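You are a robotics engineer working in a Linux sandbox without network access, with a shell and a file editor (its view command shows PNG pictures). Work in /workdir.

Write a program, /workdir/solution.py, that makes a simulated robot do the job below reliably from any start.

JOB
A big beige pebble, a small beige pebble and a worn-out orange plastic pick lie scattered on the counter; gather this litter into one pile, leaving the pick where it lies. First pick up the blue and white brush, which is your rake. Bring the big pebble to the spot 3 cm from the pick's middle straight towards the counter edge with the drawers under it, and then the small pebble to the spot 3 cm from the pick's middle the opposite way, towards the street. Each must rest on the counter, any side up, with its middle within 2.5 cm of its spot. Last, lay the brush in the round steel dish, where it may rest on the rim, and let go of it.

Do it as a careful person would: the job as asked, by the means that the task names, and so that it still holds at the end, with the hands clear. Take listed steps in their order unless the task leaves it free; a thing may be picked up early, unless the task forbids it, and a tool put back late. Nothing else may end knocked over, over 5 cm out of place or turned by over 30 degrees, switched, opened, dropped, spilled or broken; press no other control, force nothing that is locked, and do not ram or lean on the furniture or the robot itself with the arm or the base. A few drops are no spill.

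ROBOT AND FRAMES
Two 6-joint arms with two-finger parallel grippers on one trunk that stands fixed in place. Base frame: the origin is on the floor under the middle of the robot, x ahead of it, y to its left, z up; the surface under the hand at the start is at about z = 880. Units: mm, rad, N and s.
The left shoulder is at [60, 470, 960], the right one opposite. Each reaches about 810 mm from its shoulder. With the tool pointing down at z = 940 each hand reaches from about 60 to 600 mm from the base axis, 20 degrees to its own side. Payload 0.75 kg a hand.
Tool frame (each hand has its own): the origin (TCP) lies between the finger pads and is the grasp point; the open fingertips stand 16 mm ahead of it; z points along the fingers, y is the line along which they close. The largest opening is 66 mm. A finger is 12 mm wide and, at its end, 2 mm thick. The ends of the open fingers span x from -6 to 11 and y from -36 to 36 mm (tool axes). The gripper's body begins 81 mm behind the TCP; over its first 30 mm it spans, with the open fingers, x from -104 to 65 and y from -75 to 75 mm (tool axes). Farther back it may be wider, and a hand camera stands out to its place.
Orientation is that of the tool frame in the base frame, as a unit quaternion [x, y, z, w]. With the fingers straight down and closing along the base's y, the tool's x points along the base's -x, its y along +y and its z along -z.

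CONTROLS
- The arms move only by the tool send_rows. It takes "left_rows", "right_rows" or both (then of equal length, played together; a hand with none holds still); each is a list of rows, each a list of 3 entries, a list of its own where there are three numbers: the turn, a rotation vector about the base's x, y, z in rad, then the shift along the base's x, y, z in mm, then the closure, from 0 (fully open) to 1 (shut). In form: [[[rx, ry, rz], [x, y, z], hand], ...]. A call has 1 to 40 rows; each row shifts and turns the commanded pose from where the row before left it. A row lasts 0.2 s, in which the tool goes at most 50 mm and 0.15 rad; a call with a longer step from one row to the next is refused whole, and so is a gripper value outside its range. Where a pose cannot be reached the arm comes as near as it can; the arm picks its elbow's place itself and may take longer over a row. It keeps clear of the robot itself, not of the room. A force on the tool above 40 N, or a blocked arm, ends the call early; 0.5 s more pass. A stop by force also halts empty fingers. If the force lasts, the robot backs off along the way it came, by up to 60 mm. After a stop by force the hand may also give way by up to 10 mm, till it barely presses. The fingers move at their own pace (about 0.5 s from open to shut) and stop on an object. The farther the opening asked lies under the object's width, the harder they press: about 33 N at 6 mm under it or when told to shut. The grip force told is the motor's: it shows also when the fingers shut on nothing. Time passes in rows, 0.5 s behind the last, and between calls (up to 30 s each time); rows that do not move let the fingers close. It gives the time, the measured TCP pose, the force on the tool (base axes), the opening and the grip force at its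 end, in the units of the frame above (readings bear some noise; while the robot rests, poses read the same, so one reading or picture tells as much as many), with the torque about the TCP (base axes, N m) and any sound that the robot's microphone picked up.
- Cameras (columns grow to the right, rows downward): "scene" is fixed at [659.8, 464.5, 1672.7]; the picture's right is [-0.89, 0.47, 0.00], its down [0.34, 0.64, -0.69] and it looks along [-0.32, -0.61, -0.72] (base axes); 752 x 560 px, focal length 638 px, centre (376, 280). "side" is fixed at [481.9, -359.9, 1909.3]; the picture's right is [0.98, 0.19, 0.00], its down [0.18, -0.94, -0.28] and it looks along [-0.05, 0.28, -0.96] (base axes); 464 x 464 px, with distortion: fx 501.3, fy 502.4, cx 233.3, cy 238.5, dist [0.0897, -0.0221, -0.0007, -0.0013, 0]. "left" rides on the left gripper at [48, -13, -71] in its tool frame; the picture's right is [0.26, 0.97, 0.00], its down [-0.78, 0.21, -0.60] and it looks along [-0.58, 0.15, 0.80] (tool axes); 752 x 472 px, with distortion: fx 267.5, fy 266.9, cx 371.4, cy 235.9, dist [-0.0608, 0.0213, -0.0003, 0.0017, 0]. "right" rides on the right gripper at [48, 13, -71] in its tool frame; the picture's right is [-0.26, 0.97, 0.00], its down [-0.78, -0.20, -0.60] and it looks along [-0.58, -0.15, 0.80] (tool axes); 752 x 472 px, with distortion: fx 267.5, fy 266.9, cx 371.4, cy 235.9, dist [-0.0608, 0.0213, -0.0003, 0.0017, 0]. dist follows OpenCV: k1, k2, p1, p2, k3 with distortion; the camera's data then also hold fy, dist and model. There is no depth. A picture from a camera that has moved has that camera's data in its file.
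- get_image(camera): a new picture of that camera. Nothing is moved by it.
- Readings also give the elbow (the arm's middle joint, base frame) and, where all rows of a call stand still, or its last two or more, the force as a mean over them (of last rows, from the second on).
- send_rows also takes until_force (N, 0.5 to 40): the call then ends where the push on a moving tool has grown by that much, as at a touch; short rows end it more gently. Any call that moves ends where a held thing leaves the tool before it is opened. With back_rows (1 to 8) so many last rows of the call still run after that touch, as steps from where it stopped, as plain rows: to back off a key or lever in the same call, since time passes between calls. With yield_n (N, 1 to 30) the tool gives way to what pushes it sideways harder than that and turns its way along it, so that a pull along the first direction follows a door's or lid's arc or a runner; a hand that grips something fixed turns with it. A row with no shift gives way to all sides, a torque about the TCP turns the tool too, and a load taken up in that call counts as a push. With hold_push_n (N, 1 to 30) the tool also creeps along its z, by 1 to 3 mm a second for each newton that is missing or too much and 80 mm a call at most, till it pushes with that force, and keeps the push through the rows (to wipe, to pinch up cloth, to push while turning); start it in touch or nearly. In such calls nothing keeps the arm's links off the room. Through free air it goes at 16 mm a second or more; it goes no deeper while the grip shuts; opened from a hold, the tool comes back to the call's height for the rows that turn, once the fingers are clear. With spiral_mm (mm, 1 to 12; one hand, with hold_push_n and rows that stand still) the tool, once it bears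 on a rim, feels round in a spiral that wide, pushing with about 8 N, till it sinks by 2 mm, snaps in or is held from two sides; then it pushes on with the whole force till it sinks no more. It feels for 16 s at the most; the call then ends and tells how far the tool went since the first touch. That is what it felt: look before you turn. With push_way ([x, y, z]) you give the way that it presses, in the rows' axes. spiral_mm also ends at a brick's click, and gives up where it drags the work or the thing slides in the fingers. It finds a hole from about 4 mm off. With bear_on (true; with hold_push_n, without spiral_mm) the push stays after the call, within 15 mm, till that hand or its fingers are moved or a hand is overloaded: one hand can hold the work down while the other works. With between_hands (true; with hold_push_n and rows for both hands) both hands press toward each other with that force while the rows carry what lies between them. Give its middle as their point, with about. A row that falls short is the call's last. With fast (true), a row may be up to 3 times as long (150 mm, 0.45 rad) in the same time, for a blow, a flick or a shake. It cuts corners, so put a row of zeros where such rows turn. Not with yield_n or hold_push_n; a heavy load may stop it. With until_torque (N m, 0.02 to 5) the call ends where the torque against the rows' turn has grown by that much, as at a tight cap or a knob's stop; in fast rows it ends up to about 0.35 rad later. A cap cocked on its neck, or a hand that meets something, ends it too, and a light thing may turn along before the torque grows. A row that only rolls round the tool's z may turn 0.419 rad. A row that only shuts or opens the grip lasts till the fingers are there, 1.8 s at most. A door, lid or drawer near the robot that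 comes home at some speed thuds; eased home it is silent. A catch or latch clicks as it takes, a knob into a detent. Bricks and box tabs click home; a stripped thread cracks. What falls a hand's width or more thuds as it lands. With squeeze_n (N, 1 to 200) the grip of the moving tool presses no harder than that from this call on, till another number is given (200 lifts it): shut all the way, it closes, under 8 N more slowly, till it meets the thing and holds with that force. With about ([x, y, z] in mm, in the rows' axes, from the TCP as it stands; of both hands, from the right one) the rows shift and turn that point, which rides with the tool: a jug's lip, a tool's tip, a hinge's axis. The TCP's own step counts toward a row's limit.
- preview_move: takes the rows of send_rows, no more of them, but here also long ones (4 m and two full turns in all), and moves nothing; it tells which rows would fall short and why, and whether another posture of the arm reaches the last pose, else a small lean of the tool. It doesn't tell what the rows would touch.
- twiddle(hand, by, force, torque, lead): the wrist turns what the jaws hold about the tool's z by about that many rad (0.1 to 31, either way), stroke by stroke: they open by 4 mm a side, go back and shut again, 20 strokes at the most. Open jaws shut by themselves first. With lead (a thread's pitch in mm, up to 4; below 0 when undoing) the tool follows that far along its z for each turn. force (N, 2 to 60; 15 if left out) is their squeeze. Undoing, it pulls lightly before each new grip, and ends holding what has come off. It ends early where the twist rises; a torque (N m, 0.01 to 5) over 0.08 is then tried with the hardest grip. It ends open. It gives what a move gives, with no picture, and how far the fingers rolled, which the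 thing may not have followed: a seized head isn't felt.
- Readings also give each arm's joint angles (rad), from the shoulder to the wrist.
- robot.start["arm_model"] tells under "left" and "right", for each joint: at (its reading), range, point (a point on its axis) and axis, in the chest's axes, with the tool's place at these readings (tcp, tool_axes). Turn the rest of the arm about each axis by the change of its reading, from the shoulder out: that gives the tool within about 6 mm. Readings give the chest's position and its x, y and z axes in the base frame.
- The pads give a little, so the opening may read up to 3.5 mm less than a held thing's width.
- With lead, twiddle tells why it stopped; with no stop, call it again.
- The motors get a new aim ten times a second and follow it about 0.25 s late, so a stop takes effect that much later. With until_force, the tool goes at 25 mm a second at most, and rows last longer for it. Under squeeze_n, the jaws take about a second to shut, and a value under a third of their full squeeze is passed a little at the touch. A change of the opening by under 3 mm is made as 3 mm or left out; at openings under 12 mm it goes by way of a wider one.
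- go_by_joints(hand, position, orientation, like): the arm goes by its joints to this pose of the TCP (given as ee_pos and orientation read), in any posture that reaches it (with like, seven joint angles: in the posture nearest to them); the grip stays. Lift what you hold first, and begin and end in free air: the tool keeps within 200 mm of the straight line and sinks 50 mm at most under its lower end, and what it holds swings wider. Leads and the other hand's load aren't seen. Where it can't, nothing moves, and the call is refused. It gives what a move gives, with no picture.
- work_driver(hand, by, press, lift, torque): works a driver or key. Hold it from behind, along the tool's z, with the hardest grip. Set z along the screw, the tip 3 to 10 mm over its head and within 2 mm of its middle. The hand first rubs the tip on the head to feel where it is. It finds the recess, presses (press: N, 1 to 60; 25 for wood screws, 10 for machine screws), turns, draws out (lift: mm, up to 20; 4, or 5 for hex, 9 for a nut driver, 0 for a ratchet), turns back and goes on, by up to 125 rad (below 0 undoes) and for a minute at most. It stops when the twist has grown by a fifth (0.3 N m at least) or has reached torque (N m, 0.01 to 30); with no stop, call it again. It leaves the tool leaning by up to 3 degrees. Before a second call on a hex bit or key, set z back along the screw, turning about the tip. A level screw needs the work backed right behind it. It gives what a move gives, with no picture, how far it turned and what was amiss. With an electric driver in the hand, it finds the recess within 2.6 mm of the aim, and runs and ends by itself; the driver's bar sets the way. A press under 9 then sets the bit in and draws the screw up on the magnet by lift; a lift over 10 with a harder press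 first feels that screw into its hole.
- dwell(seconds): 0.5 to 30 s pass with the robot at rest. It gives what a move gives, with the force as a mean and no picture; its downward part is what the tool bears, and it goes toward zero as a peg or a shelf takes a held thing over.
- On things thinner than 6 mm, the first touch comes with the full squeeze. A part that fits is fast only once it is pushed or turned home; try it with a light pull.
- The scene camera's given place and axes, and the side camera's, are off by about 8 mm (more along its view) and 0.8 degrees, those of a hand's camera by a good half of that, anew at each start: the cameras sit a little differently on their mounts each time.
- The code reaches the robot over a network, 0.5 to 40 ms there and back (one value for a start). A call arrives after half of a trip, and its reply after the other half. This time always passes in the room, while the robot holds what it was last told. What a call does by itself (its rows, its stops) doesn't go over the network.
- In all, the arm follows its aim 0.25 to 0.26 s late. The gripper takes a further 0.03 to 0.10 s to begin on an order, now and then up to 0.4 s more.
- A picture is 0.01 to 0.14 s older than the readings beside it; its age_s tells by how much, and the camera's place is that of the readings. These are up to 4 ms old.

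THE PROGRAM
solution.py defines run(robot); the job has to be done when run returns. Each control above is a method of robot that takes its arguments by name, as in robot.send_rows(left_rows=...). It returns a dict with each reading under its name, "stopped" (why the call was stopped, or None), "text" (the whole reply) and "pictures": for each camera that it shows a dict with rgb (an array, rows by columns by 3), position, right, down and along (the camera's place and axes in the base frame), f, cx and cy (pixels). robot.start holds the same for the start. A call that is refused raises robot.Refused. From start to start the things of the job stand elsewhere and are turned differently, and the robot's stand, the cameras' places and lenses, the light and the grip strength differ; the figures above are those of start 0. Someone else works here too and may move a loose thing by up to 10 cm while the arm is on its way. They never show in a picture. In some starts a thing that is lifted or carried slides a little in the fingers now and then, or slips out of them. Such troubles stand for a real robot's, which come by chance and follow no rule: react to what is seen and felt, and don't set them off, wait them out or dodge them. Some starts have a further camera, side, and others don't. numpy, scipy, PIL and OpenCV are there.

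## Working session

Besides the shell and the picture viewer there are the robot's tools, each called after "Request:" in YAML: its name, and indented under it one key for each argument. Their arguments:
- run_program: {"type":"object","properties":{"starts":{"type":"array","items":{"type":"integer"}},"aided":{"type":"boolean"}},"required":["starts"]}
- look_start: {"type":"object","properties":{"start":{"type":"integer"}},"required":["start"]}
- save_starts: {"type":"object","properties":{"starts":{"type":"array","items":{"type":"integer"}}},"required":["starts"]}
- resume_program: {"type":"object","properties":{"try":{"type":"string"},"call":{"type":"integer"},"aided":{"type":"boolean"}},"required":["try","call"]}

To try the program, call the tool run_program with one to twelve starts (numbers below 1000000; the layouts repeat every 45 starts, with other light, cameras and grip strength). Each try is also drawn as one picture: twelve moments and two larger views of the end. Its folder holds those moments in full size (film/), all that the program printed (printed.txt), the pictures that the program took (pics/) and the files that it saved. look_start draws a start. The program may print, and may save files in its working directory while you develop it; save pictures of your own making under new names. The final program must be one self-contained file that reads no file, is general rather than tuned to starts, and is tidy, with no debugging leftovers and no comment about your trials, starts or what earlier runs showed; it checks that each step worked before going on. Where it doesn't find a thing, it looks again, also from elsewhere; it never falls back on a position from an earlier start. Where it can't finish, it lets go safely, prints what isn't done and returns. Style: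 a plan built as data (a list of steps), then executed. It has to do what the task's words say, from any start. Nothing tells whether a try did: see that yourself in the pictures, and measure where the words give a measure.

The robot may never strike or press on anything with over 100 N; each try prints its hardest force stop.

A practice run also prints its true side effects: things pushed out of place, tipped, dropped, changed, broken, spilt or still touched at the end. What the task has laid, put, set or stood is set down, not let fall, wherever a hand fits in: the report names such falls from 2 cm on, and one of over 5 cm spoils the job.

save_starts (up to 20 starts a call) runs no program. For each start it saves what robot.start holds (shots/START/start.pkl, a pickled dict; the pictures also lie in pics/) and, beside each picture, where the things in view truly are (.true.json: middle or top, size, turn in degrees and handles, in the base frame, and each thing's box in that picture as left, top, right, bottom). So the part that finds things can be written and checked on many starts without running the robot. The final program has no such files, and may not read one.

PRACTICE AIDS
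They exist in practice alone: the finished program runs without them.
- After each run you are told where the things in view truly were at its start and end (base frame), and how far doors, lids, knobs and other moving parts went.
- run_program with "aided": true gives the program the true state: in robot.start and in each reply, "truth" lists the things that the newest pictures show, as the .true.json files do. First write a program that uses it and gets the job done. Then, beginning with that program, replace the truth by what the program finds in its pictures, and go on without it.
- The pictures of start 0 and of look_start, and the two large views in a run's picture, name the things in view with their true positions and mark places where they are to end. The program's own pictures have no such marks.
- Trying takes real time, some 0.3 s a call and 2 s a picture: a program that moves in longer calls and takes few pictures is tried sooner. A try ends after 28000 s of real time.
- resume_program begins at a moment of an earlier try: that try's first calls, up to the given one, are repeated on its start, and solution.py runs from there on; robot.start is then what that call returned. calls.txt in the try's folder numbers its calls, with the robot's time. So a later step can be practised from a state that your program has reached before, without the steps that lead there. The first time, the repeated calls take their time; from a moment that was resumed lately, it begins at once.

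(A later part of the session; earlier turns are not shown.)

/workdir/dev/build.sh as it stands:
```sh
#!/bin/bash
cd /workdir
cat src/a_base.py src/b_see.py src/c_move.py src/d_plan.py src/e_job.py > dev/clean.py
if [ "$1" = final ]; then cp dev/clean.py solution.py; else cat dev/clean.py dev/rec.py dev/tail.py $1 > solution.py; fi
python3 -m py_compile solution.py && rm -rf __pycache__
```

```bash
cd /workdir && cat src/c_move.py src/d_plan.py
```

```text
# -------------------------------------------------------------------------------- moving

class Hand:
    """Moves the right hand through calibrated poses and keeps its latest readings."""

    def __init__(self, robot):
        self.robot, self.arm = robot, Arm(robot.start)
        self.closure = 0.0
        self.going = np.ones(6)
        self.note(robot.start)
        self.trail = self.q[None]

    def note(self, reply):
        axes = Rotation.from_quat(reply["right_orientation"]).as_matrix()
        self.q = self.arm.stated_joints((np.array(reply["right_ee_pos"]), axes))
        self.width, self.stopped = reply["right_width"], reply["stopped"]

    @property
    def pose(self):
        return self.arm.pose(self.q)

    def follow(self, path):
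        """Go along joint angles, a row to each. A joint's slack is taken up before it turns back."""
        ways, going, farthest = [], self.going, self.q
        for q in path:
            going = np.where((q - farthest) * going < -0.0008, -going, going)
            farthest = np.where((q - farthest) * going > 0, q, farthest)
            ways.append(going)
        path = np.vstack([self.q, self.q, path])
        place, axes = self.arm.stated_pose(path + self.arm.lead(path, np.array([self.going, *ways, going])))
        turns = Rotation.from_matrix(axes[1:] @ axes[:-1].mT).as_rotvec()
        rows = []
        for rotation, shift in zip(turns, np.diff(place, axis=0)):
            parts = int(max(norm(rotation) / 0.14, norm(shift) / 48)) + 1
            rows += [[list(rotation / parts), list(shift / parts), self.closure]] * parts
        self.going, self.trail = going, path[1:]
        for first in range(0, len(rows), 40):
            self.note(self.robot.send_rows(right_rows=rows[first:first + 40]))
            if self.stopped:
                break

    def retrace(self):
        """Go a few rows back along the way on which the arm was stopped."""
        reached = max(norm(self.trail - self.q).argmin(), 1)
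        self.follow(self.trail[:reached][::-1][:3])

    def straight(self, pose, step=25.0):
        """Go straight to a pose, so many mm to the row."""
        place, axes = self.pose
        rotation = Rotation.from_matrix(pose[1] @ axes.T).as_rotvec()
        count = int(max(norm(pose[0] - place), 300 * norm(rotation)) / step) + 1
        part = np.arange(1, count + 1)[:, None] / count
        self.follow(self.arm.joints((place + part * (pose[0] - place), spin(part * rotation) @ axes)))

    def shift(self, by, step=25.0):
        self.straight((self.pose[0] + by, self.pose[1]), step)

    def grip(self, closure, ease=0.0):
        """Open or shut the fingers, after easing the arm's aim upwards by so many mm."""
        rows = [[[0.0] * 3, list(ease * UP), self.closure]] + [[[0.0] * 3, [0.0] * 3, closure]] * 2
        self.closure = closure
        self.note(self.robot.send_rows(right_rows=rows))

    def look(self):
        picture = self.robot.get_image(camera="right")["pictures"]["right"]
        q = self.arm.joints_of_picture(picture)
        shot = Shot(picture, self.arm.camera(self.arm.pose(q)))
        shot.joints = q
        return shot


# ------------------------------------------------------------------------------ planning

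class Grip:
    """How the brush sits in the fingers: it may slide along them and tip between the pads."""

    def __init__(self, mount, tool, brush_middle):
        """Begin with the brush still on the counter, the middle of its blue grip at a known place."""
        pads, heading = tool[0] + tool[1] @ PAD, unit(-tool[1][:2, 0])
        self.mount, self.height = mount, pads[2] - TOP
        self.lean, self.roll = np.arctan2(-tool[1][2, 0], -tool[1][2, 2]), np.arcsin(tool[1][2, 1])
        self.at = BLUE_ENDS[:, 0].mean() + (pads[:2] - brush_middle) @ heading
        self.span = np.ptp(BLUE_ENDS[:, 0])
        self.blind_looks = 0

    @property
    def pose(self):
        """The brush's pose in the tool frame."""
        return posed(aimed(0.0, 0.0, self.lean).T, [self.at, 0.0, self.height], PAD)

    def rays(self, shot, leeway):
        near, far = carried(self.pose, BLUE_ENDS)
        return (see_blue_end(shot, self.mount, near, np.arange(-0.12, 0.15, 0.001)),
                see_blue_end(shot, self.mount, far, np.arange(1.5 * leeway, -leeway, -0.001)))

    def crossing(self, ray, end, lean):
        """How far ahead of the pads a ray meets the height of a blue end, at this lean to the tool."""
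        axes = aimed(0.0, 0.0, lean)
        camera, ray = axes @ (self.mount[0] - PAD), axes @ ray
        return camera[..., 0] + ray[..., 0] * (BLUE_ENDS[end, 2] - self.height - camera[..., 2]) / ray[..., 2]

    def confirm(self, shot):
        """Whether the blue grip shows between the fingers. Notes where, and how long it looks."""
        near = self.rays(shot, 0.03)[0]
        if near is None:
            return False
        self.at = BLUE_ENDS[0, 0] - self.crossing(near, 0, self.lean)
        far = self.rays(shot, 0.03)[1]
        if far is not None:
            span = self.crossing(far, 1, self.lean) - self.crossing(near, 0, self.lean)
            self.span = np.clip(span, self.span - 4, self.span + 4)
        return True

    def update(self, shot):
        """Take over the lean and place at which the blue grip in a shot has its known length."""
        near, far = self.rays(shot, 0.075)
        self.blind_looks += 1
        if near is not None and far is not None:
            leans = np.arctan2(far[2], -far[0]) - np.linspace(1.0, 0.05, 200)
            self.lean = np.interp(self.span, self.crossing(far, 1, leans) - self.crossing(near, 0, leans), leans)
            self.at = BLUE_ENDS[0, 0] - self.crossing(near, 0, self.lean)
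            self.blind_looks = 0

    def tool_for(self, brush_pose):
        return compose(brush_pose, inverse(self.pose))


class Planner:
    """Knows where things are and chooses views, ways, grasps and strokes that keep clear of them."""

    # The hand as balls (x, y, z, radius) in the tool frame, the fingertips first.
    HAND = np.array([[2, 14, 6, 11], [2, -14, 6, 11], [0, 24, -30, 18], [0, -24, -30, 18],
                     [0, 38, -62, 24], [0, -38, -62, 24], [0, 55, -98, 26], [0, -55, -98, 26],
                     [0, 0, -110, 45], [-82, 0, -102, 30], [50, 13, -82, 27], [0, 0, -190, 48]], float)
    BRUSH = np.array([[along, 0, 6, 6] for along in np.linspace(6, BRUSH_LENGTH - 6, 16)])
    WORK_DEPTH = 335.0       # behind this, the counter is crowded with tall things
    WALL = -650.0            # a wall may stand this near on the right

    def __init__(self, arm):
        self.arm = arm
        self.edge = (220.0, 0.0)
        self.headroom = 110.0    # kept over the counter until the arm is calibrated
        self.places = {}
        self.grip = None
        self.stops = []          # joint angles at which the arm has met resistance

    def depth(self, points):
        """How far points are behind the counter's edge."""
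        return points[..., 0] - self.edge[0] - self.edge[1] * points[..., 1]

    def inwards(self):
        return unit(np.array([1.0, -self.edge[1]]))

    def spot(self, name):
        return self.places["pick"] + SPOT[name] * self.inwards()

    # -- keeping clear

    def obstacles(self, but):
        """Rows of (least depth, least y, most depth, most y, rounding, height)."""
        far, back = 2000.0, self.WORK_DEPTH
        lane = self.places["dish"][1] if "dish" in self.places else -far
        rows = [(back, lane + 82, far, far, 0, 230),                            # bottles
                (back - 35, lane + 160, far, far, 0, 14),                       # cable
                (back - 75, lane + 310, far, far, 0, 14),                       # phone parts
                (back - 25, -far, far, lane - 82, 0, 98),                       # heater
                (back - 45, -far, far, max(lane - 260, -480), 0, 240),          # spray bottle
                (back + 190, -far, far, far, 0, far),                           # shelves
                (-far, -far, far, self.WALL, 0, far)]
        for name in RADIUS:
            if name in self.places and name not in but:
                rows.append((self.depth(self.places[name]), self.places[name][1]) * 2 + (RADIUS[name], HEIGHT[name]))
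        return np.array(rows)

    def gaps(self, points, radii, but=()):
        """How far balls are from the nearest obstacle; a gap above one counts double."""
        boxes = self.obstacles(but)
        flat = np.stack([self.depth(points), points[..., 1]], -1)[..., None, :]
        beside = norm(flat - np.clip(flat, boxes[:, :2], boxes[:, 2:4])) - boxes[:, 4] - radii[..., None]
        above = 2 * ((points[..., 2] - radii)[..., None] - TOP - boxes[:, 5])
        return np.maximum(beside, above).min(-1)

    def is_open(self, xy):
        """Whether a place is on the open part of the counter."""
        return (-10 < self.depth(xy) < self.WORK_DEPTH + 30 and xy[1] < 340
                and self.gaps(at_height(xy, TOP + 20), np.zeros(()), but=RADIUS) > 0)

    def clearance(self, poses, but=(), working=False):
        """The least gap around the hand and what it holds. At work, brush and fingertips may touch down."""
        balls, low = self.HAND, np.arange(len(self.HAND)) < 2
        if self.grip and "brush" not in but:
            balls = np.r_[balls, np.c_[carried(self.grip.pose, self.BRUSH[:, :3]), self.BRUSH[:, 3]]]
            low = np.r_[low, np.ones(len(self.BRUSH), bool)]
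        points, radii = carried(poses, balls[:, :3]), balls[:, 3]
        over = 2 * (points[..., 2] - radii - TOP - self.headroom) + np.where(low & working, 100, 0)
        return np.minimum(self.gaps(points, radii, but), over).min(-1)

    def elbow_room(self, q):
        return self.arm.elbow(q)[..., 1] - self.WALL - 95

    def near_stops(self, q):
        return sum(likeness(q, stop, 0.5) for stop in self.stops) + np.zeros(q.shape[:-1])

    def strain(self, poses):
        """The cost of a stretched or cramped arm; endless beyond its reach."""
        q = self.arm.joints(poses)
        slack = np.minimum(self.arm.slack(q), self.elbow_room(q) / 200)
        cost = 0.6 * shortfall(slack, 0.15) + 1.5 * shortfall(q[..., 2] - 0.5, 0.5) + 2 * self.near_stops(q)
        return np.where(slack < 0, np.inf, cost)

    def effort(self, q, poses):
        return np.abs(self.arm.joints(poses) - q) @ [0.5, 0.3, 0.3, 0.15, 0.15, 0.15]

    def overhang(self, poses):
        """How likely (0 to 1) the brush would fall off the counter if it slipped out of the fingers."""
        middle = carried(compose(poses, self.grip.pose), np.array([[88.0, 0, 0]]))[..., 0, :]
        return np.clip(1 - (self.depth(middle) - 0.25 * (middle[..., 2] - TOP)) / 50, 0, 1)

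    def way_between(self, q, goal):
        """Joint angles, row by row, that lead to the goal in the lowest arch that is clear."""
        part = np.linspace(0, 1, 41)
        size, shoulder_share = grid(np.arange(0, 0.8, 0.05), (1.0, 0.4, -0.2))
        arches = size[:, None] * ([0, 0, -1.0, 0, 1.0, 0] + np.outer(shoulder_share, [0, -1.0, 1.0, 0, 0, 0]))
        paths = q + np.outer(part, goal - q) + np.sin(np.pi * part[:, None]) ** 0.7 * arches[:, None]
        paths = np.clip(paths, self.arm.limits[:, 0] + 0.02, self.arm.limits[:, 1] - 0.02)
        gaps = self.clearance(self.arm.pose(paths))
        wanted = np.minimum(np.minimum(gaps[0, 0] + 150 * part, gaps[0, -1] + 150 * (1 - part)) - 4, 44)
        faults = (wanted - gaps, -3 * self.elbow_room(paths), 100 * (0.5 - paths[..., 2]))
        path = paths[sum(np.maximum(fault, 0).max(1) for fault in faults).round().argmin()]
        place, axes = self.arm.pose(path)
        turned = Rotation.from_matrix(axes[1:] @ axes[:-1].mT).magnitude()
        rows = np.r_[0, np.cumsum(np.maximum(norm(np.diff(place, axis=0)) / 28, turned / 0.11) + 1e-6)]
        marks = np.linspace(0, rows[-1], int(rows[-1]) + 2)[1:]
        return np.stack([np.interp(marks, rows, joint) for joint in path.T], -1)

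    # -- views

    def in_sight(self, poses, points):
        """Whether points on the counter show clear of the fingers and of the brush's tail."""
        camera = self.arm.camera(poses)
        rays = points - camera[0][..., None, :]
        local = rays @ camera[1]
        x, y, z = np.moveaxis(local, -1, 0)
        framed = (np.abs(x) < 1.15 * z) & (y > -0.78 * z) & (rays[..., 2] < -0.5 * norm(rays))
        return framed & above_fingers(local) & ~(behind_brush(local) & (self.grip is not None))

    def view_of(self, q, target, also=(), unlike=(), ranges=(170, 220, 290, 370)):
        """A pose from which the camera sees a place well, others too if it can, unlike earlier views."""
        heading, roll, lean, distance, side = grid(np.arange(-3.0, 3.2, 0.25), (-0.25, 0, 0.25),
                                                   (-0.1, 0.1, 0.3, 0.5, 0.7), ranges, (0, 1))
        across = np.array([-0.62, 0.42] if self.grip else [-0.2, 0.1])[side]
        axes = aimed(heading, roll, lean)
        rays = unit(np.c_[across, np.full((len(side), 2), [-0.42, 1.0])]) @ self.arm.mount[1].T
        poses = posed(axes, self.arm.mount[0] + distance[:, None] * rays, at_height(target, TOP))
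        steep = -apply(axes, rays)[:, 2]
        cost = (4 * self.strain(poses) + self.effort(q, poses) + distance / 250 + 2.5 * (1 - steep)
                + 20 * shortfall(steep - 0.45, 0.15) + 50 * shortfall(self.clearance(poses), 40))
        if len(also):
            cost -= 0.5 * self.in_sight(poses, at_height(also, TOP)).sum(-1)
        for earlier in unlike:
            cost += 2.5 * likeness(self.arm.joints(poses), earlier, 1.2)
        if self.grip:
            cost += 4 * self.overhang(poses) + (poses[0][:, 2] - TOP) / 200
        return self.best(poses, cost, "no view of the counter is within reach")

    @staticmethod
    def best(poses, cost, otherwise, most=25):
        if not cost.min() < most:
            raise Trouble(otherwise)
        return one_of(poses, cost.argmin())

    # -- taking and laying the brush

    def wanted_lean(self):
        """How far the fingers should lean towards the brush's head; a far dish needs more."""
        return np.interp(self.places["dish"][0], (620, 680), LEANS)

    def grasp(self, middle, heading):
        """The tool pose that takes the brush by its blue grip, with the fingertips on the counter."""
        upright, askew, roll, at = grid(np.arange(0, 0.9, 0.05), (0, -0.12, 0.12), (0, -0.15, 0.15, -0.3, 0.3),
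                                        GRIP_AT + np.array([0, -8, 12, 24]))
        tips = at_height(middle + (at - BLUE_ENDS[:, 0].mean())[:, None] * way(heading), TOP + 7 * np.abs(roll))
        poses = posed(aimed(heading + askew, roll, self.wanted_lean() - upright), FINGERTIP, tips)
        cost = 3 * upright + 4 * np.abs(askew) + 25 * np.abs(roll) + np.abs(at - GRIP_AT) / 15
        for height in (0, 60):
            cost += self.strain(raised(poses, height))
            cost += 12 * shortfall(self.clearance(raised(poses, height), working=True), 20)
        return self.best(poses, cost, "the brush lies where it cannot be taken", 45)

    def resting_place(self, q):
        """The tool pose that lays the brush on a free part of the counter, to take it anew."""
        depth, y, heading = grid((90, 130, 170), np.arange(-400, 100, 40), np.arange(-3.0, 3.2, 0.3))
        brush = posed(sloped(heading, 0.0, 0.01), [80.0, 0, 0], at_height(np.c_[self.edge[0] + depth, y], TOP + 2))
        poses = self.grip.tool_for(brush)
        again = posed(aimed(heading, 0.0, self.wanted_lean()), PAD, brush[0] + apply(brush[1], [GRIP_AT, 0, 5]))
        cost = self.effort(q, poses) + 20 * shortfall(self.clearance(poses, working=True), 45)
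        for height in (0, 60):
            cost += self.strain(raised(poses, height)) + self.strain(raised(again, height))
            cost += 20 * shortfall(self.clearance(raised(again, height), ["brush"], working=True), 45)
        return self.best(poses, cost, "there is no room to lay the brush down")

    def dish_place(self):
        """The tool pose that lays the brush's head in the dish and its handle on the rim."""
        heading, slope, reach = grid(np.arange(-1.6, 2.0, 0.08), (0.29, 0.24, 0.19, 0.14), (56, 50, 44))
        on_rim = BRUSH_LENGTH - (DISH_RADIUS + reach) / np.cos(slope)
        rim = at_height(self.places["dish"] - DISH_RADIUS * way(heading), TOP + DISH_HEIGHT + 1.5)
        poses = self.grip.tool_for(posed(sloped(heading, 0.0, slope), on_rim[:, None] * [1, 0, 0], rim))
        cost = 8 * (0.29 - slope) + (56 - reach) / 12
        for height in (0, 55):
            cost += self.strain(raised(poses, height))
            cost += 8 * shortfall(self.clearance(raised(poses, height), ["dish"], working=True), 30)
        return self.best(poses, cost, "the dish is out of reach", 15)

    # -- raking

    def rake_poses(self, places, axes):
        """Tool poses that hold the brush with these axes, its head just over the counter at places."""
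        corners = np.array([[BRUSH_LENGTH - 4 - RAKE_AT, side, 0.0] for side in (-4, 4)])
        height = TOP + 1.2 - (corners @ axes.mT)[..., 2].min(-1)
        return self.grip.tool_for(posed(axes, [RAKE_AT, 0, 0], at_height(places, height)))

    def stroke(self, name, start, end):
        """The best stroke for a pebble between two places: (cost, brush axes, the head's first and last place)."""
        length, direction = norm(end - start), unit(end - start)
        side, skew, roll, slope = grid((-1, 1), (0, -0.25, 0.25), (0, -0.2, 0.2, -0.4, 0.4), (0.08, 0.14, 0.21))
        axes = sloped(bearing(direction) + side * np.pi / 2 + skew, roll, slope)
        normal = way(bearing(direction) + skew)
        first, last = start - (RADIUS[name] + 16) * normal, end - (RADIUS[name] + 5) * normal
        part = np.linspace(0, 1, 3 + int(length / 15))
        poses = self.rake_poses(first + part[:, None, None] * (last - first), axes)
        cost = (2.5 * np.abs(roll) + 2.5 * np.abs(skew) + 5 * (slope - 0.08) + 2.5 * self.overhang(poses).mean(0)
                + np.maximum(self.strain(poses), self.strain(raised(poses, 25))).max(0)
                + 15 * shortfall(self.clearance(poses, [name], working=True).min(0), 12))
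        track = at_height(start + part[1:, None] * (end - start), TOP + RADIUS[name])
        room = np.minimum(self.gaps(track, np.full(len(track), RADIUS[name]), [name]), self.depth(track) - 10)
        risk = 8 * shortfall(room - 0.1 * length * part[1:], 8).max()
        best = cost.argmin()
        return 1 + length / 150 + risk + cost[best], axes[best], first[best], last[best]

    def next_stroke(self, name):
        """The first stroke of the cheapest chain of strokes that brings a pebble to its spot."""
        start, goal = self.places[name], self.spot(name) + np.sign(SPOT[name]) * 5 * self.inwards()
        goal = goal + self.inwards() * np.clip(22 - self.depth(goal), 0, 6)
        distance, angle = grid((25, 50, 90, 140, 190, 250, 310, 380), np.arange(24) * np.pi / 12)
        around = np.r_[goal + distance[:, None] * way(bearing(start - goal) + angle), start + 40 * way(angle[:24:2])]
        nodes = np.r_[[start, goal], around[(self.depth(around) > 22) & (self.depth(around) < self.WORK_DEPTH - 40)]]
        lengths = norm(nodes[:, None] - nodes)
        costs = np.where((lengths < 112) & (lengths > 1), 1 + lengths / 150, np.inf)
        strokes = {}
        while True:
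            total, onward = dijkstra(costs.T, indices=1, return_predecessors=True)
            if not total[0] < 120:
                raise Trouble(f"no stroke brings the {name} pebble nearer to its spot")
            chain = [(0, onward[0])]
            while chain[-1][1] != 1:
                chain.append((chain[-1][1], onward[chain[-1][1]]))
            if all(step in strokes for step in chain):
                return strokes[chain[0]][1:] + (nodes[onward[0]],)
            for a, b in chain:
                if (a, b) not in strokes:
                    strokes[a, b] = self.stroke(name, nodes[a], nodes[b])
                    costs[a, b] = strokes[a, b][0]
```

```bash
cd /workdir && cat src/e_job.py
```

```text
# ------------------------------------------------------------------------------- the job

class Job:
    """The steps of the job. Each looks for itself whether it has worked."""

    # Places (depth, y) whose views cover the open counter, and those where the dish may stand.
    ROUND = [(110, -380), (110, -190), (110, 0), (110, 150), (200, 120), (200, -30), (200, -200), (170, -360)]
    BACK_ROW = [(360, -220), (360, -220), (360, -80), (360, -360)]
    KIND = {"big": "pebble", "small": "pebble", "pick": "pick", "brush": "brush"}
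    AFAR = (290, 350, 420)
    OPEN, AJAR, NARROW, LOOSE, SHUT = 0.0, 0.3, 0.5, 0.72, 1.0

    def __init__(self, robot):
        self.robot, self.hand = robot, Hand(robot)
        self.arm = self.hand.arm
        self.planner = Planner(self.arm)
        self.places = self.planner.places
        self.shots, self.sightings = [], []
        self.home = self.hand.q
        self.brush_heading = 0.0
        self.doubted_dish = np.zeros(2)

    # -- moving and looking

    def check(self):
        if self.planner.grip and self.hand.width < 5:
            self.let_go()
            raise Setback("the brush has slipped out of the fingers")
        if self.hand.stopped:
            self.planner.stops.append(self.hand.q)
            self.hand.retrace()
            raise Setback("the arm has met resistance")

    def let_go(self):
        """Note that the brush is out of the hand, and where to look for it."""
        self.places["brush"] = carried(compose(self.hand.pose, self.planner.grip.pose), BLUE_ENDS).mean(0)[:2]
        self.planner.grip = None

    def travel(self, pose):
        self.hand.follow(self.planner.way_between(self.hand.q, self.arm.joints(pose)))
        self.check()

    def go(self, pose, step):
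        self.hand.straight(pose, step)
        self.check()

    def look(self):
        """Take a picture, and note in it how the brush now sits in the fingers."""
        shot = self.hand.look()
        if self.planner.grip:
            self.planner.grip.update(shot)
        return shot

    def view(self, target, **wishes):
        self.travel(self.planner.view_of(self.hand.q, target, **wishes))
        return self.look()

    def on_counter(self, depth, y):
        return np.array([self.planner.edge[0] + depth, y])

    def plausible(self, sightings, kind):
        return [s for s in sightings if s.kind == kind and self.planner.is_open(s.xy)
                and not (self.planner.grip and behind_brush(s.rays))]

    def note(self, name, group):
        self.places[name] = middle_of(group)
        if name == "brush":
            self.brush_heading = bearing(np.mean([way(s.heading) for s in group], axis=0))

    def search_round(self, name):
        """Views for a thing: where it was, from near and from afar, then over the whole counter."""
        last = self.places[name]
        others = sorted((self.on_counter(*place) for place in self.ROUND), key=lambda place: norm(place - last))
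        yield last, {}
        yield from cycle((place, {"ranges": self.AFAR}) for place in [last, last] + others)

    def find(self, *names):
        """Look until these things have been seen. One that has moved must be seen twice in its new place."""
        kinds = dict.fromkeys(self.KIND[name] for name in names + PILE)
        rounds = {name: self.search_round(name) for name in self.KIND}
        wanted, seen, strays, leads, views = list(names), set(), [], [], []
        for attempt in range(24):
            missing = [name for name in wanted if name not in seen]
            if not missing:
                return
            leads = [lead for lead in leads if lead.kind in [self.KIND[name] for name in missing]]
            target, wishes = (leads.pop().xy, {}) if leads and attempt % 3 else next(rounds[missing[0]])
            shot = self.view(target, also=[self.places[name] for name in missing], unlike=views, **wishes)
            views.append(shot.joints)
            sightings = see_things(shot)
            for kind in kinds:
                owners = [name for name in self.KIND if self.KIND[name] == kind]
                for sighting in sorted(self.plausible(sightings, kind), key=lambda s: s.whole):
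                    name = min(owners, key=lambda name: norm(self.places[name] - sighting.xy))
                    if norm(self.places[name] - sighting.xy) > 22:
                        leads.append(sighting)
                        if sighting.whole:
                            strays.append(sighting)
                            wanted += owners
                    elif sighting.whole:
                        self.note(name, [sighting])
                        seen.add(name)
                lost = [name for name in owners if name not in seen]
                groups = [g for g in gather([s for s in strays if s.kind == kind], 8) if len(g) > 1][:len(lost)]
                if len(groups) == len(lost):
                    for name, group in zip(lost, sorted(groups, key=size_of, reverse=True)):
                        self.note(name, group)
                        seen.add(name)
        raise Trouble("not to be found: " + ", ".join(sorted(set(wanted) - seen)))

    def find_dish(self):
        """Look until two views agree on the dish, or one agrees with where it was."""
        found, views = [self.places["dish"]] if "dish" in self.places else [], []
        for attempt in range(12):
            target = found[-1] if found and attempt % 4 < 3 else self.on_counter(*self.BACK_ROW[attempt % 4])
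            shot = self.view(target, unlike=views, ranges=self.AFAR)
            views.append(shot.joints)
            middle, fit = see_dish(shot)
            if fit > 0.45:
                if any(norm(middle - earlier) < 7 for earlier in found):
                    self.places["dish"] = middle
                    return
                found.append(middle)
        raise Trouble("the dish is not to be found")

    def astray(self):
        """The pebbles that a new look does not find at their spots."""
        self.find(*PILE)
        return [name for name in SPOT if norm(self.places[name] - self.planner.spot(name)) > 20]

    def brush_in_dish(self):
        """Whether a look finds the brush on the dish's rim, with its head and its middle inside."""
        views = []
        for _ in range(3):
            shot = self.view(self.places["brush"], unlike=views, ranges=self.AFAR)
            views.append(shot.joints)
            for sighting in see_things(shot, TOP + DISH_HEIGHT + 5):
                if sighting.kind == "brush":
                    middle_and_head = sighting.xy + np.outer([30, 110], way(sighting.heading))
                    if (norm(middle_and_head - self.places["dish"]) < DISH_RADIUS - 4).all():
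                        return True
        return False

    # -- the first look round

    def park_left_hand(self):
        shift = np.array([200.0, 520.0, 1100.0]) - self.robot.start["left_ee_pos"]
        count = int(norm(shift) / 40) + 1
        reply = self.robot.send_rows(left_rows=[[[0.0] * 3, list(shift / count), self.OPEN]] * count)
        if reply["left_ee_pos"][1] < 350:
            raise Trouble("the left hand is stuck over the counter")

    def add_view(self, target, **wishes):
        shot = self.view(target, also=[self.on_counter(0, target[1])],
                         unlike=[shot.joints for shot in self.shots], **wishes)
        self.shots.append(shot)
        self.sightings += see_things(shot) + see_lines(shot)

    def recalibrate(self):
        self.planner.edge, misfit = calibrate(self.arm, self.shots, self.sightings)
        if misfit > 1.0:
            raise Setback("the views of the counter do not agree")

    def take_stock(self):
        """Note the things on which several views agree."""
        pebbles, picks, brushes = (
            [g for g in gather([s for s in self.plausible(self.sightings, kind) if s.whole], 8) if len(g) > 1]
            for kind in ("pebble", "pick", "brush"))
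        # One pebble that was moved also makes two groups, but they follow each other in time.
        times = [[self.shots.index(s.shot) for s in group] for group in pebbles]
        pairs = [(pebbles[a], pebbles[b]) for a, b in combinations(range(len(pebbles)), 2)
                 if times[a][0] <= times[b][-1] and times[b][0] <= times[a][-1]]
        if not (pairs and picks and brushes):
            raise Setback("not all things were seen on the counter")
        for name, group in zip(self.KIND, sorted(pairs[0], key=size_of, reverse=True) + [picks[0], brushes[0]]):
            self.note(name, group)

    def survey(self):
        """Look over the counter from afar, then twice from near by at whatever has shown there."""
        for depth, y in self.ROUND:
            self.add_view(self.on_counter(depth, y), ranges=self.AFAR[:2])
        self.recalibrate()
        self.planner.headroom = 30.0
        leads = [middle_of(group) for kind, most in (("pebble", 3), ("pick", 1), ("brush", 1))
                 for group in gather(self.plausible(self.sightings, kind), 30)[:most]]
        for place in leads[::-1] + leads:
            self.add_view(place)
        self.recalibrate()
        self.take_stock()
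        self.planner.headroom = 0.0

    # -- the brush

    def holds_well(self):
        grip = self.planner.grip
        return (self.planner.wanted_lean() - 0.13 < grip.lean < 0.76 and abs(grip.roll) < 0.1
                and 20 < grip.at < 80 and grip.blind_looks < 4)

    def take_brush(self):
        """Have the brush well in hand; if it sits badly or has slid, lay it down and take it anew."""
        for _ in range(4):
            if not self.planner.grip:
                self.pick_up()
            if self.holds_well():
                return
            self.lay_aside()
        raise Trouble("the brush cannot be taken so that it serves as a rake")

    def pick_up(self):
        self.hand.grip(self.AJAR)
        self.find("brush")
        pose = self.planner.grasp(self.places["brush"], self.brush_heading)
        self.travel(raised(pose, 60))
        if not any(s.kind == "brush" and norm(s.xy - self.places["brush"]) < 6
                   and abs(wrap(s.heading - self.brush_heading)) < 0.12 for s in see_things(self.look())):
            raise Setback("the brush is no longer under the hand")
        self.hand.closure = self.NARROW
        for height, step in ((18, 15), (6, 6), (-1.2, 3)):
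            self.go(raised(pose, height), step)
        self.hand.grip(self.SHUT, ease=4.0)
        grip = Grip(self.arm.mount, self.hand.pose, self.places["brush"])
        if not (7 < self.hand.width < 18 and grip.confirm(self.hand.look())):
            self.hand.grip(self.NARROW, ease=4.0)
            raise Setback("the fingers did not close on the brush")
        self.planner.grip = grip
        self.go(raised(pose, 35), 10)

    def hover(self, pose):
        """Go over a pose and look. Returns the pose, put right for a brush that has slid, and the shot."""
        brush = compose(pose, self.planner.grip.pose)
        self.travel(raised(pose, 55))
        shot = self.look()
        return self.planner.grip.tool_for(brush), shot

    def lay_down(self, pose):
        """Lower the brush to where it rests, let go of it and lift the hand."""
        for height, step in ((14, 12), (5, 5), (0, 3)):
            self.go(raised(pose, height), step)
        self.let_go()
        self.hand.grip(self.LOOSE, ease=2.0)
        self.hand.grip(self.NARROW)
        self.hand.shift(55 * UP, 10)

    def lay_aside(self):
        self.lay_down(self.hover(self.planner.resting_place(self.hand.q))[0])

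    def put_brush_in_dish(self):
        if not self.planner.grip and norm(self.places["brush"] - self.places["dish"]) < 160 and self.brush_in_dish():
            return
        self.mend_pile()
        self.take_brush()
        self.find_dish()
        pose, shot = self.hover(self.planner.dish_place())
        dish = self.places["dish"]
        if norm(see_dish(shot, dish)[0] - dish) > 12 and norm(self.doubted_dish - dish) > 8:
            self.doubted_dish = dish
            raise Setback("the dish does not show under the brush")
        self.lay_down(pose)
        if not self.brush_in_dish():
            raise Setback("the brush does not lie in the dish")

    # -- the pebbles

    def rake(self, name):
        """Rake a pebble to its spot, stroke by stroke, with a look before each."""
        for count in range(30):
            self.take_brush()
            self.find(name, *[other for other in PILE if norm(self.places[other] - self.places[name]) < 190])
            if norm(self.places[name] - self.planner.spot(name)) < min(11 + 0.4 * count, 19):
                return
            axes, first, last, end = self.planner.next_stroke(name)
            self.sweep(axes, first, last)
            self.places[name] = end
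        raise Trouble(f"the {name} pebble does not stay at its spot")

    def sweep(self, axes, first, last):
        """Bring the brush's head down at one place, move it along the counter to another and lift it."""
        def pose(along, height):
            return raised(self.planner.rake_poses(first + along * unit(last - first), axes), height)

        length = norm(last - first)
        self.travel(pose(0, 24))
        self.look()
        self.go(pose(0, 5), 8)
        self.go(pose(4, 1.5), 4)
        self.go(pose(9, 0), 4)
        for along in np.linspace(9, length, 2 + int(length / 35))[1:]:
            self.go(pose(along, 0), 7)
        self.go(pose(length - 6, 4), 6)
        self.go(pose(length - 8, 26), 12)

    def mend_pile(self):
        """Rake again what has been moved since it was raked."""
        for _ in range(4):
            names = self.astray()
            if not names:
                return
            for name in names:
                self.rake(name)
        raise Trouble("the pebbles do not stay at their spots")

    def check_pile(self):
        names = self.astray()
        if names:
            raise Trouble(f"the {names[0]} pebble is no longer at its spot")

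    # -- getting clear

    def get_clear(self):
        """Lift the hand, which opens unless it holds the brush."""
        if not self.planner.grip:
            self.hand.closure = self.AJAR
        self.hand.shift(np.clip(TOP + 70 - self.hand.pose[0][2], 10, 60) * UP, 10)

    def go_home(self):
        self.hand.closure = self.OPEN
        self.travel(self.arm.pose(self.home))

    def give_up(self):
        """Lay the brush down, if it is held, and leave the hand open and clear."""
        try:
            self.get_clear()
            if self.planner.grip:
                self.lay_aside()
        except (Trouble, self.robot.Refused) as trouble:
            print(f"The brush could not be laid down: {trouble}.")


PLAN = [
    ("move the left hand aside", Job.park_left_hand, ()),
    ("find the litter and the brush", Job.survey, ()),
    ("find the dish", Job.find_dish, ()),
    ("pick up the brush", Job.take_brush, ()),
    ("rake the big pebble to its spot", Job.rake, ("big",)),
    ("rake the small pebble to its spot", Job.rake, ("small",)),
    ("lay the brush in the dish", Job.put_brush_in_dish, ()),
    ("see that the pile still holds", Job.check_pile, ()),
    ("draw the hand clear", Job.go_home, ()),
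]


def carry_out(job, action, arguments, tries=10):
    for _ in range(tries - 1):
        try:
            return action(job, *arguments)
        except Setback as setback:
            print(f"Trying again: {setback}.")
            job.get_clear()
    return action(job, *arguments)


def run(robot):
    job = Job(robot)
    for done, (_, action, arguments) in enumerate(PLAN):
        try:
            carry_out(job, action, arguments)
        except (Trouble, robot.Refused) as trouble:
            job.give_up()
            print(f"Stopped: {trouble}. Not done: " + "; ".join(step[0] for step in PLAN[done:]) + ".")
            return
    print("Both pebbles lie by the pick and the brush lies in the dish.")
```

```bash
cd /workdir && dev/build.sh && cat dev/tail.py | head -80 && cat dev/sum.py && ls runs | tail -30
```

```text
_run=run
def _wrap(cls,name,show):
    f=getattr(cls,name)
    def g(self,*a,**k):
        r=f(self,*a,**k); REC.mark(name,**show(self,r,*a,**k)); return r
    setattr(cls,name,g)
def _state(j):
    g=j.planner.grip
    return dict(places={k:v.copy() for k,v in j.places.items()},errors=j.arm.errors.copy(),edge=j.planner.edge,grip=(g.lean,g.at,g.height,g.span) if g else None,heading=j.brush_heading,blind=g.blind_looks if g else 0,q=j.hand.q.copy())
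_wrap(Job,'look',lambda j,r:_state(j))
_wrap(Job,'find',lambda j,r,*n:dict(_state(j),names=n))
_wrap(Job,'find_dish',lambda j,r:_state(j))
_wrap(Job,'survey',lambda j,r:_state(j))
_wrap(Job,'go',lambda j,r,pose,step:dict(_state(j),target=pose))
_wrap(Job,'sweep',lambda j,r,axes,first,last:dict(_state(j),axes=axes,first=first,last=last))
_wrap(Job,'lay_down',lambda j,r,pose:_state(j))
_wrap(Planner,'next_stroke',lambda p,r,name:dict(name=name,start=p.places[name].copy(),end=r[3],axes=r[0]))
def run(robot):
    global REC
    REC=Rec(robot)
    try: _run(REC)
    finally: REC.save()
exec(open('/workdir/dev/log.py').read().split("if __name__")[0])
import os
for d in sorted(sum((glob.glob(f'/workdir/runs/{a}*') for a in sys.argv[1:]),[])):
    run=os.path.basename(d)
    if not os.path.exists(d+'/log.pkl'): print(run,'no log'); continue
    L=load(run); T={}; T0={}; leans=[]; strokes=[]; looks=0; stops=[]; moved=[]; arm=Arm(L[0][2]); touch=[]; last={}; maxF=0
    for i,(n,k,r) in enumerate(L):
        things(r,T)
        for m in T:
            T0.setdefault(m,T[m]); c=np.array(T[m]['centre'][:2])
            if m in('pick','dish') and m in last and norm(c-last[m])>1.5: moved.append('%s%+d,%+d@%d'%(m,*(c-last[m]),i))
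            last[m]=c
        if 'errors' in k: arm.set_errors(k['errors'])
        if n=='mark:look':
            looks+=1; g=k['grip']; s='%.0f/%.0f'%(np.degrees(g[0]),g[1]) if g else '-'
            if g and k.get('blind'): s+='?'
            if not leans or leans[-1][0]!=s: leans.append([s,0])
            leans[-1][1]+=1
        if n=='mark:next_stroke': strokes.append(k['name'][0])
        if n=='send_rows':
            if r['stopped']: stops.append('%d:%s'%(i,r['stopped'][28:60]))
            rows=k.get('right_rows')
            if rows and len(rows)==3 and rows[-1][2]==1 and rows[0][2]<1:
                q=arm.stated_joints((np.array(r['right_ee_pos']),Rotation.from_quat(r['right_orientation']).as_matrix())); p=arm.pose(q)
                touch.append('tip%.1f w%.1f'%((p[0]+p[1]@FINGERTIP)[2]-880,r['right_width']))
    o='%s %3.0fs looks %d strokes %s'%(run,r.get('clock',0) or [x[2] for x in L if 'clock' in x[2]][-1]['clock'],looks,''.join(strokes))
    if 'pick' in T:
        pk=np.array(T['pick']['centre'][:2]); o+=' | '+' '.join('%s %.0f'%(m,norm(np.array(T[m]['centre'][:2])-pk-[SPOT[m],0])) for m in SPOT)
        o+=' brush-dish %.0f t%d'%(norm(np.array(T['brush']['centre'][:2])-T['dish']['centre'][:2]),T['brush']['tilt'])
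    print(o,'|',' '.join(moved),'|',' '.join(touch),'|',' '.join(stops))
    print('    ',' '.join('%s%s'%(a,'x%d'%b if b>1 else '') for a,b in leans[1:]))
    p=[l.strip() for l in open(d+'/printed.txt') if not l.startswith('Both')]
    if p: print('    ',' '.join(p).replace('Trying again','T'))
010_start9
011_start49
011_start51
011_start52
011_start55
011_start56
011_start57
011_start58
011_start59
011_start60
011_start61
011_start63
011_start64
012_start12
012_start29
012_start33
012_start35
012_start42
012_start44
012_start49
012_start51
012_start55
012_start61
012_start64
012_start7
013_start28
013_start36
013_start38
014_start13
014_start15
```

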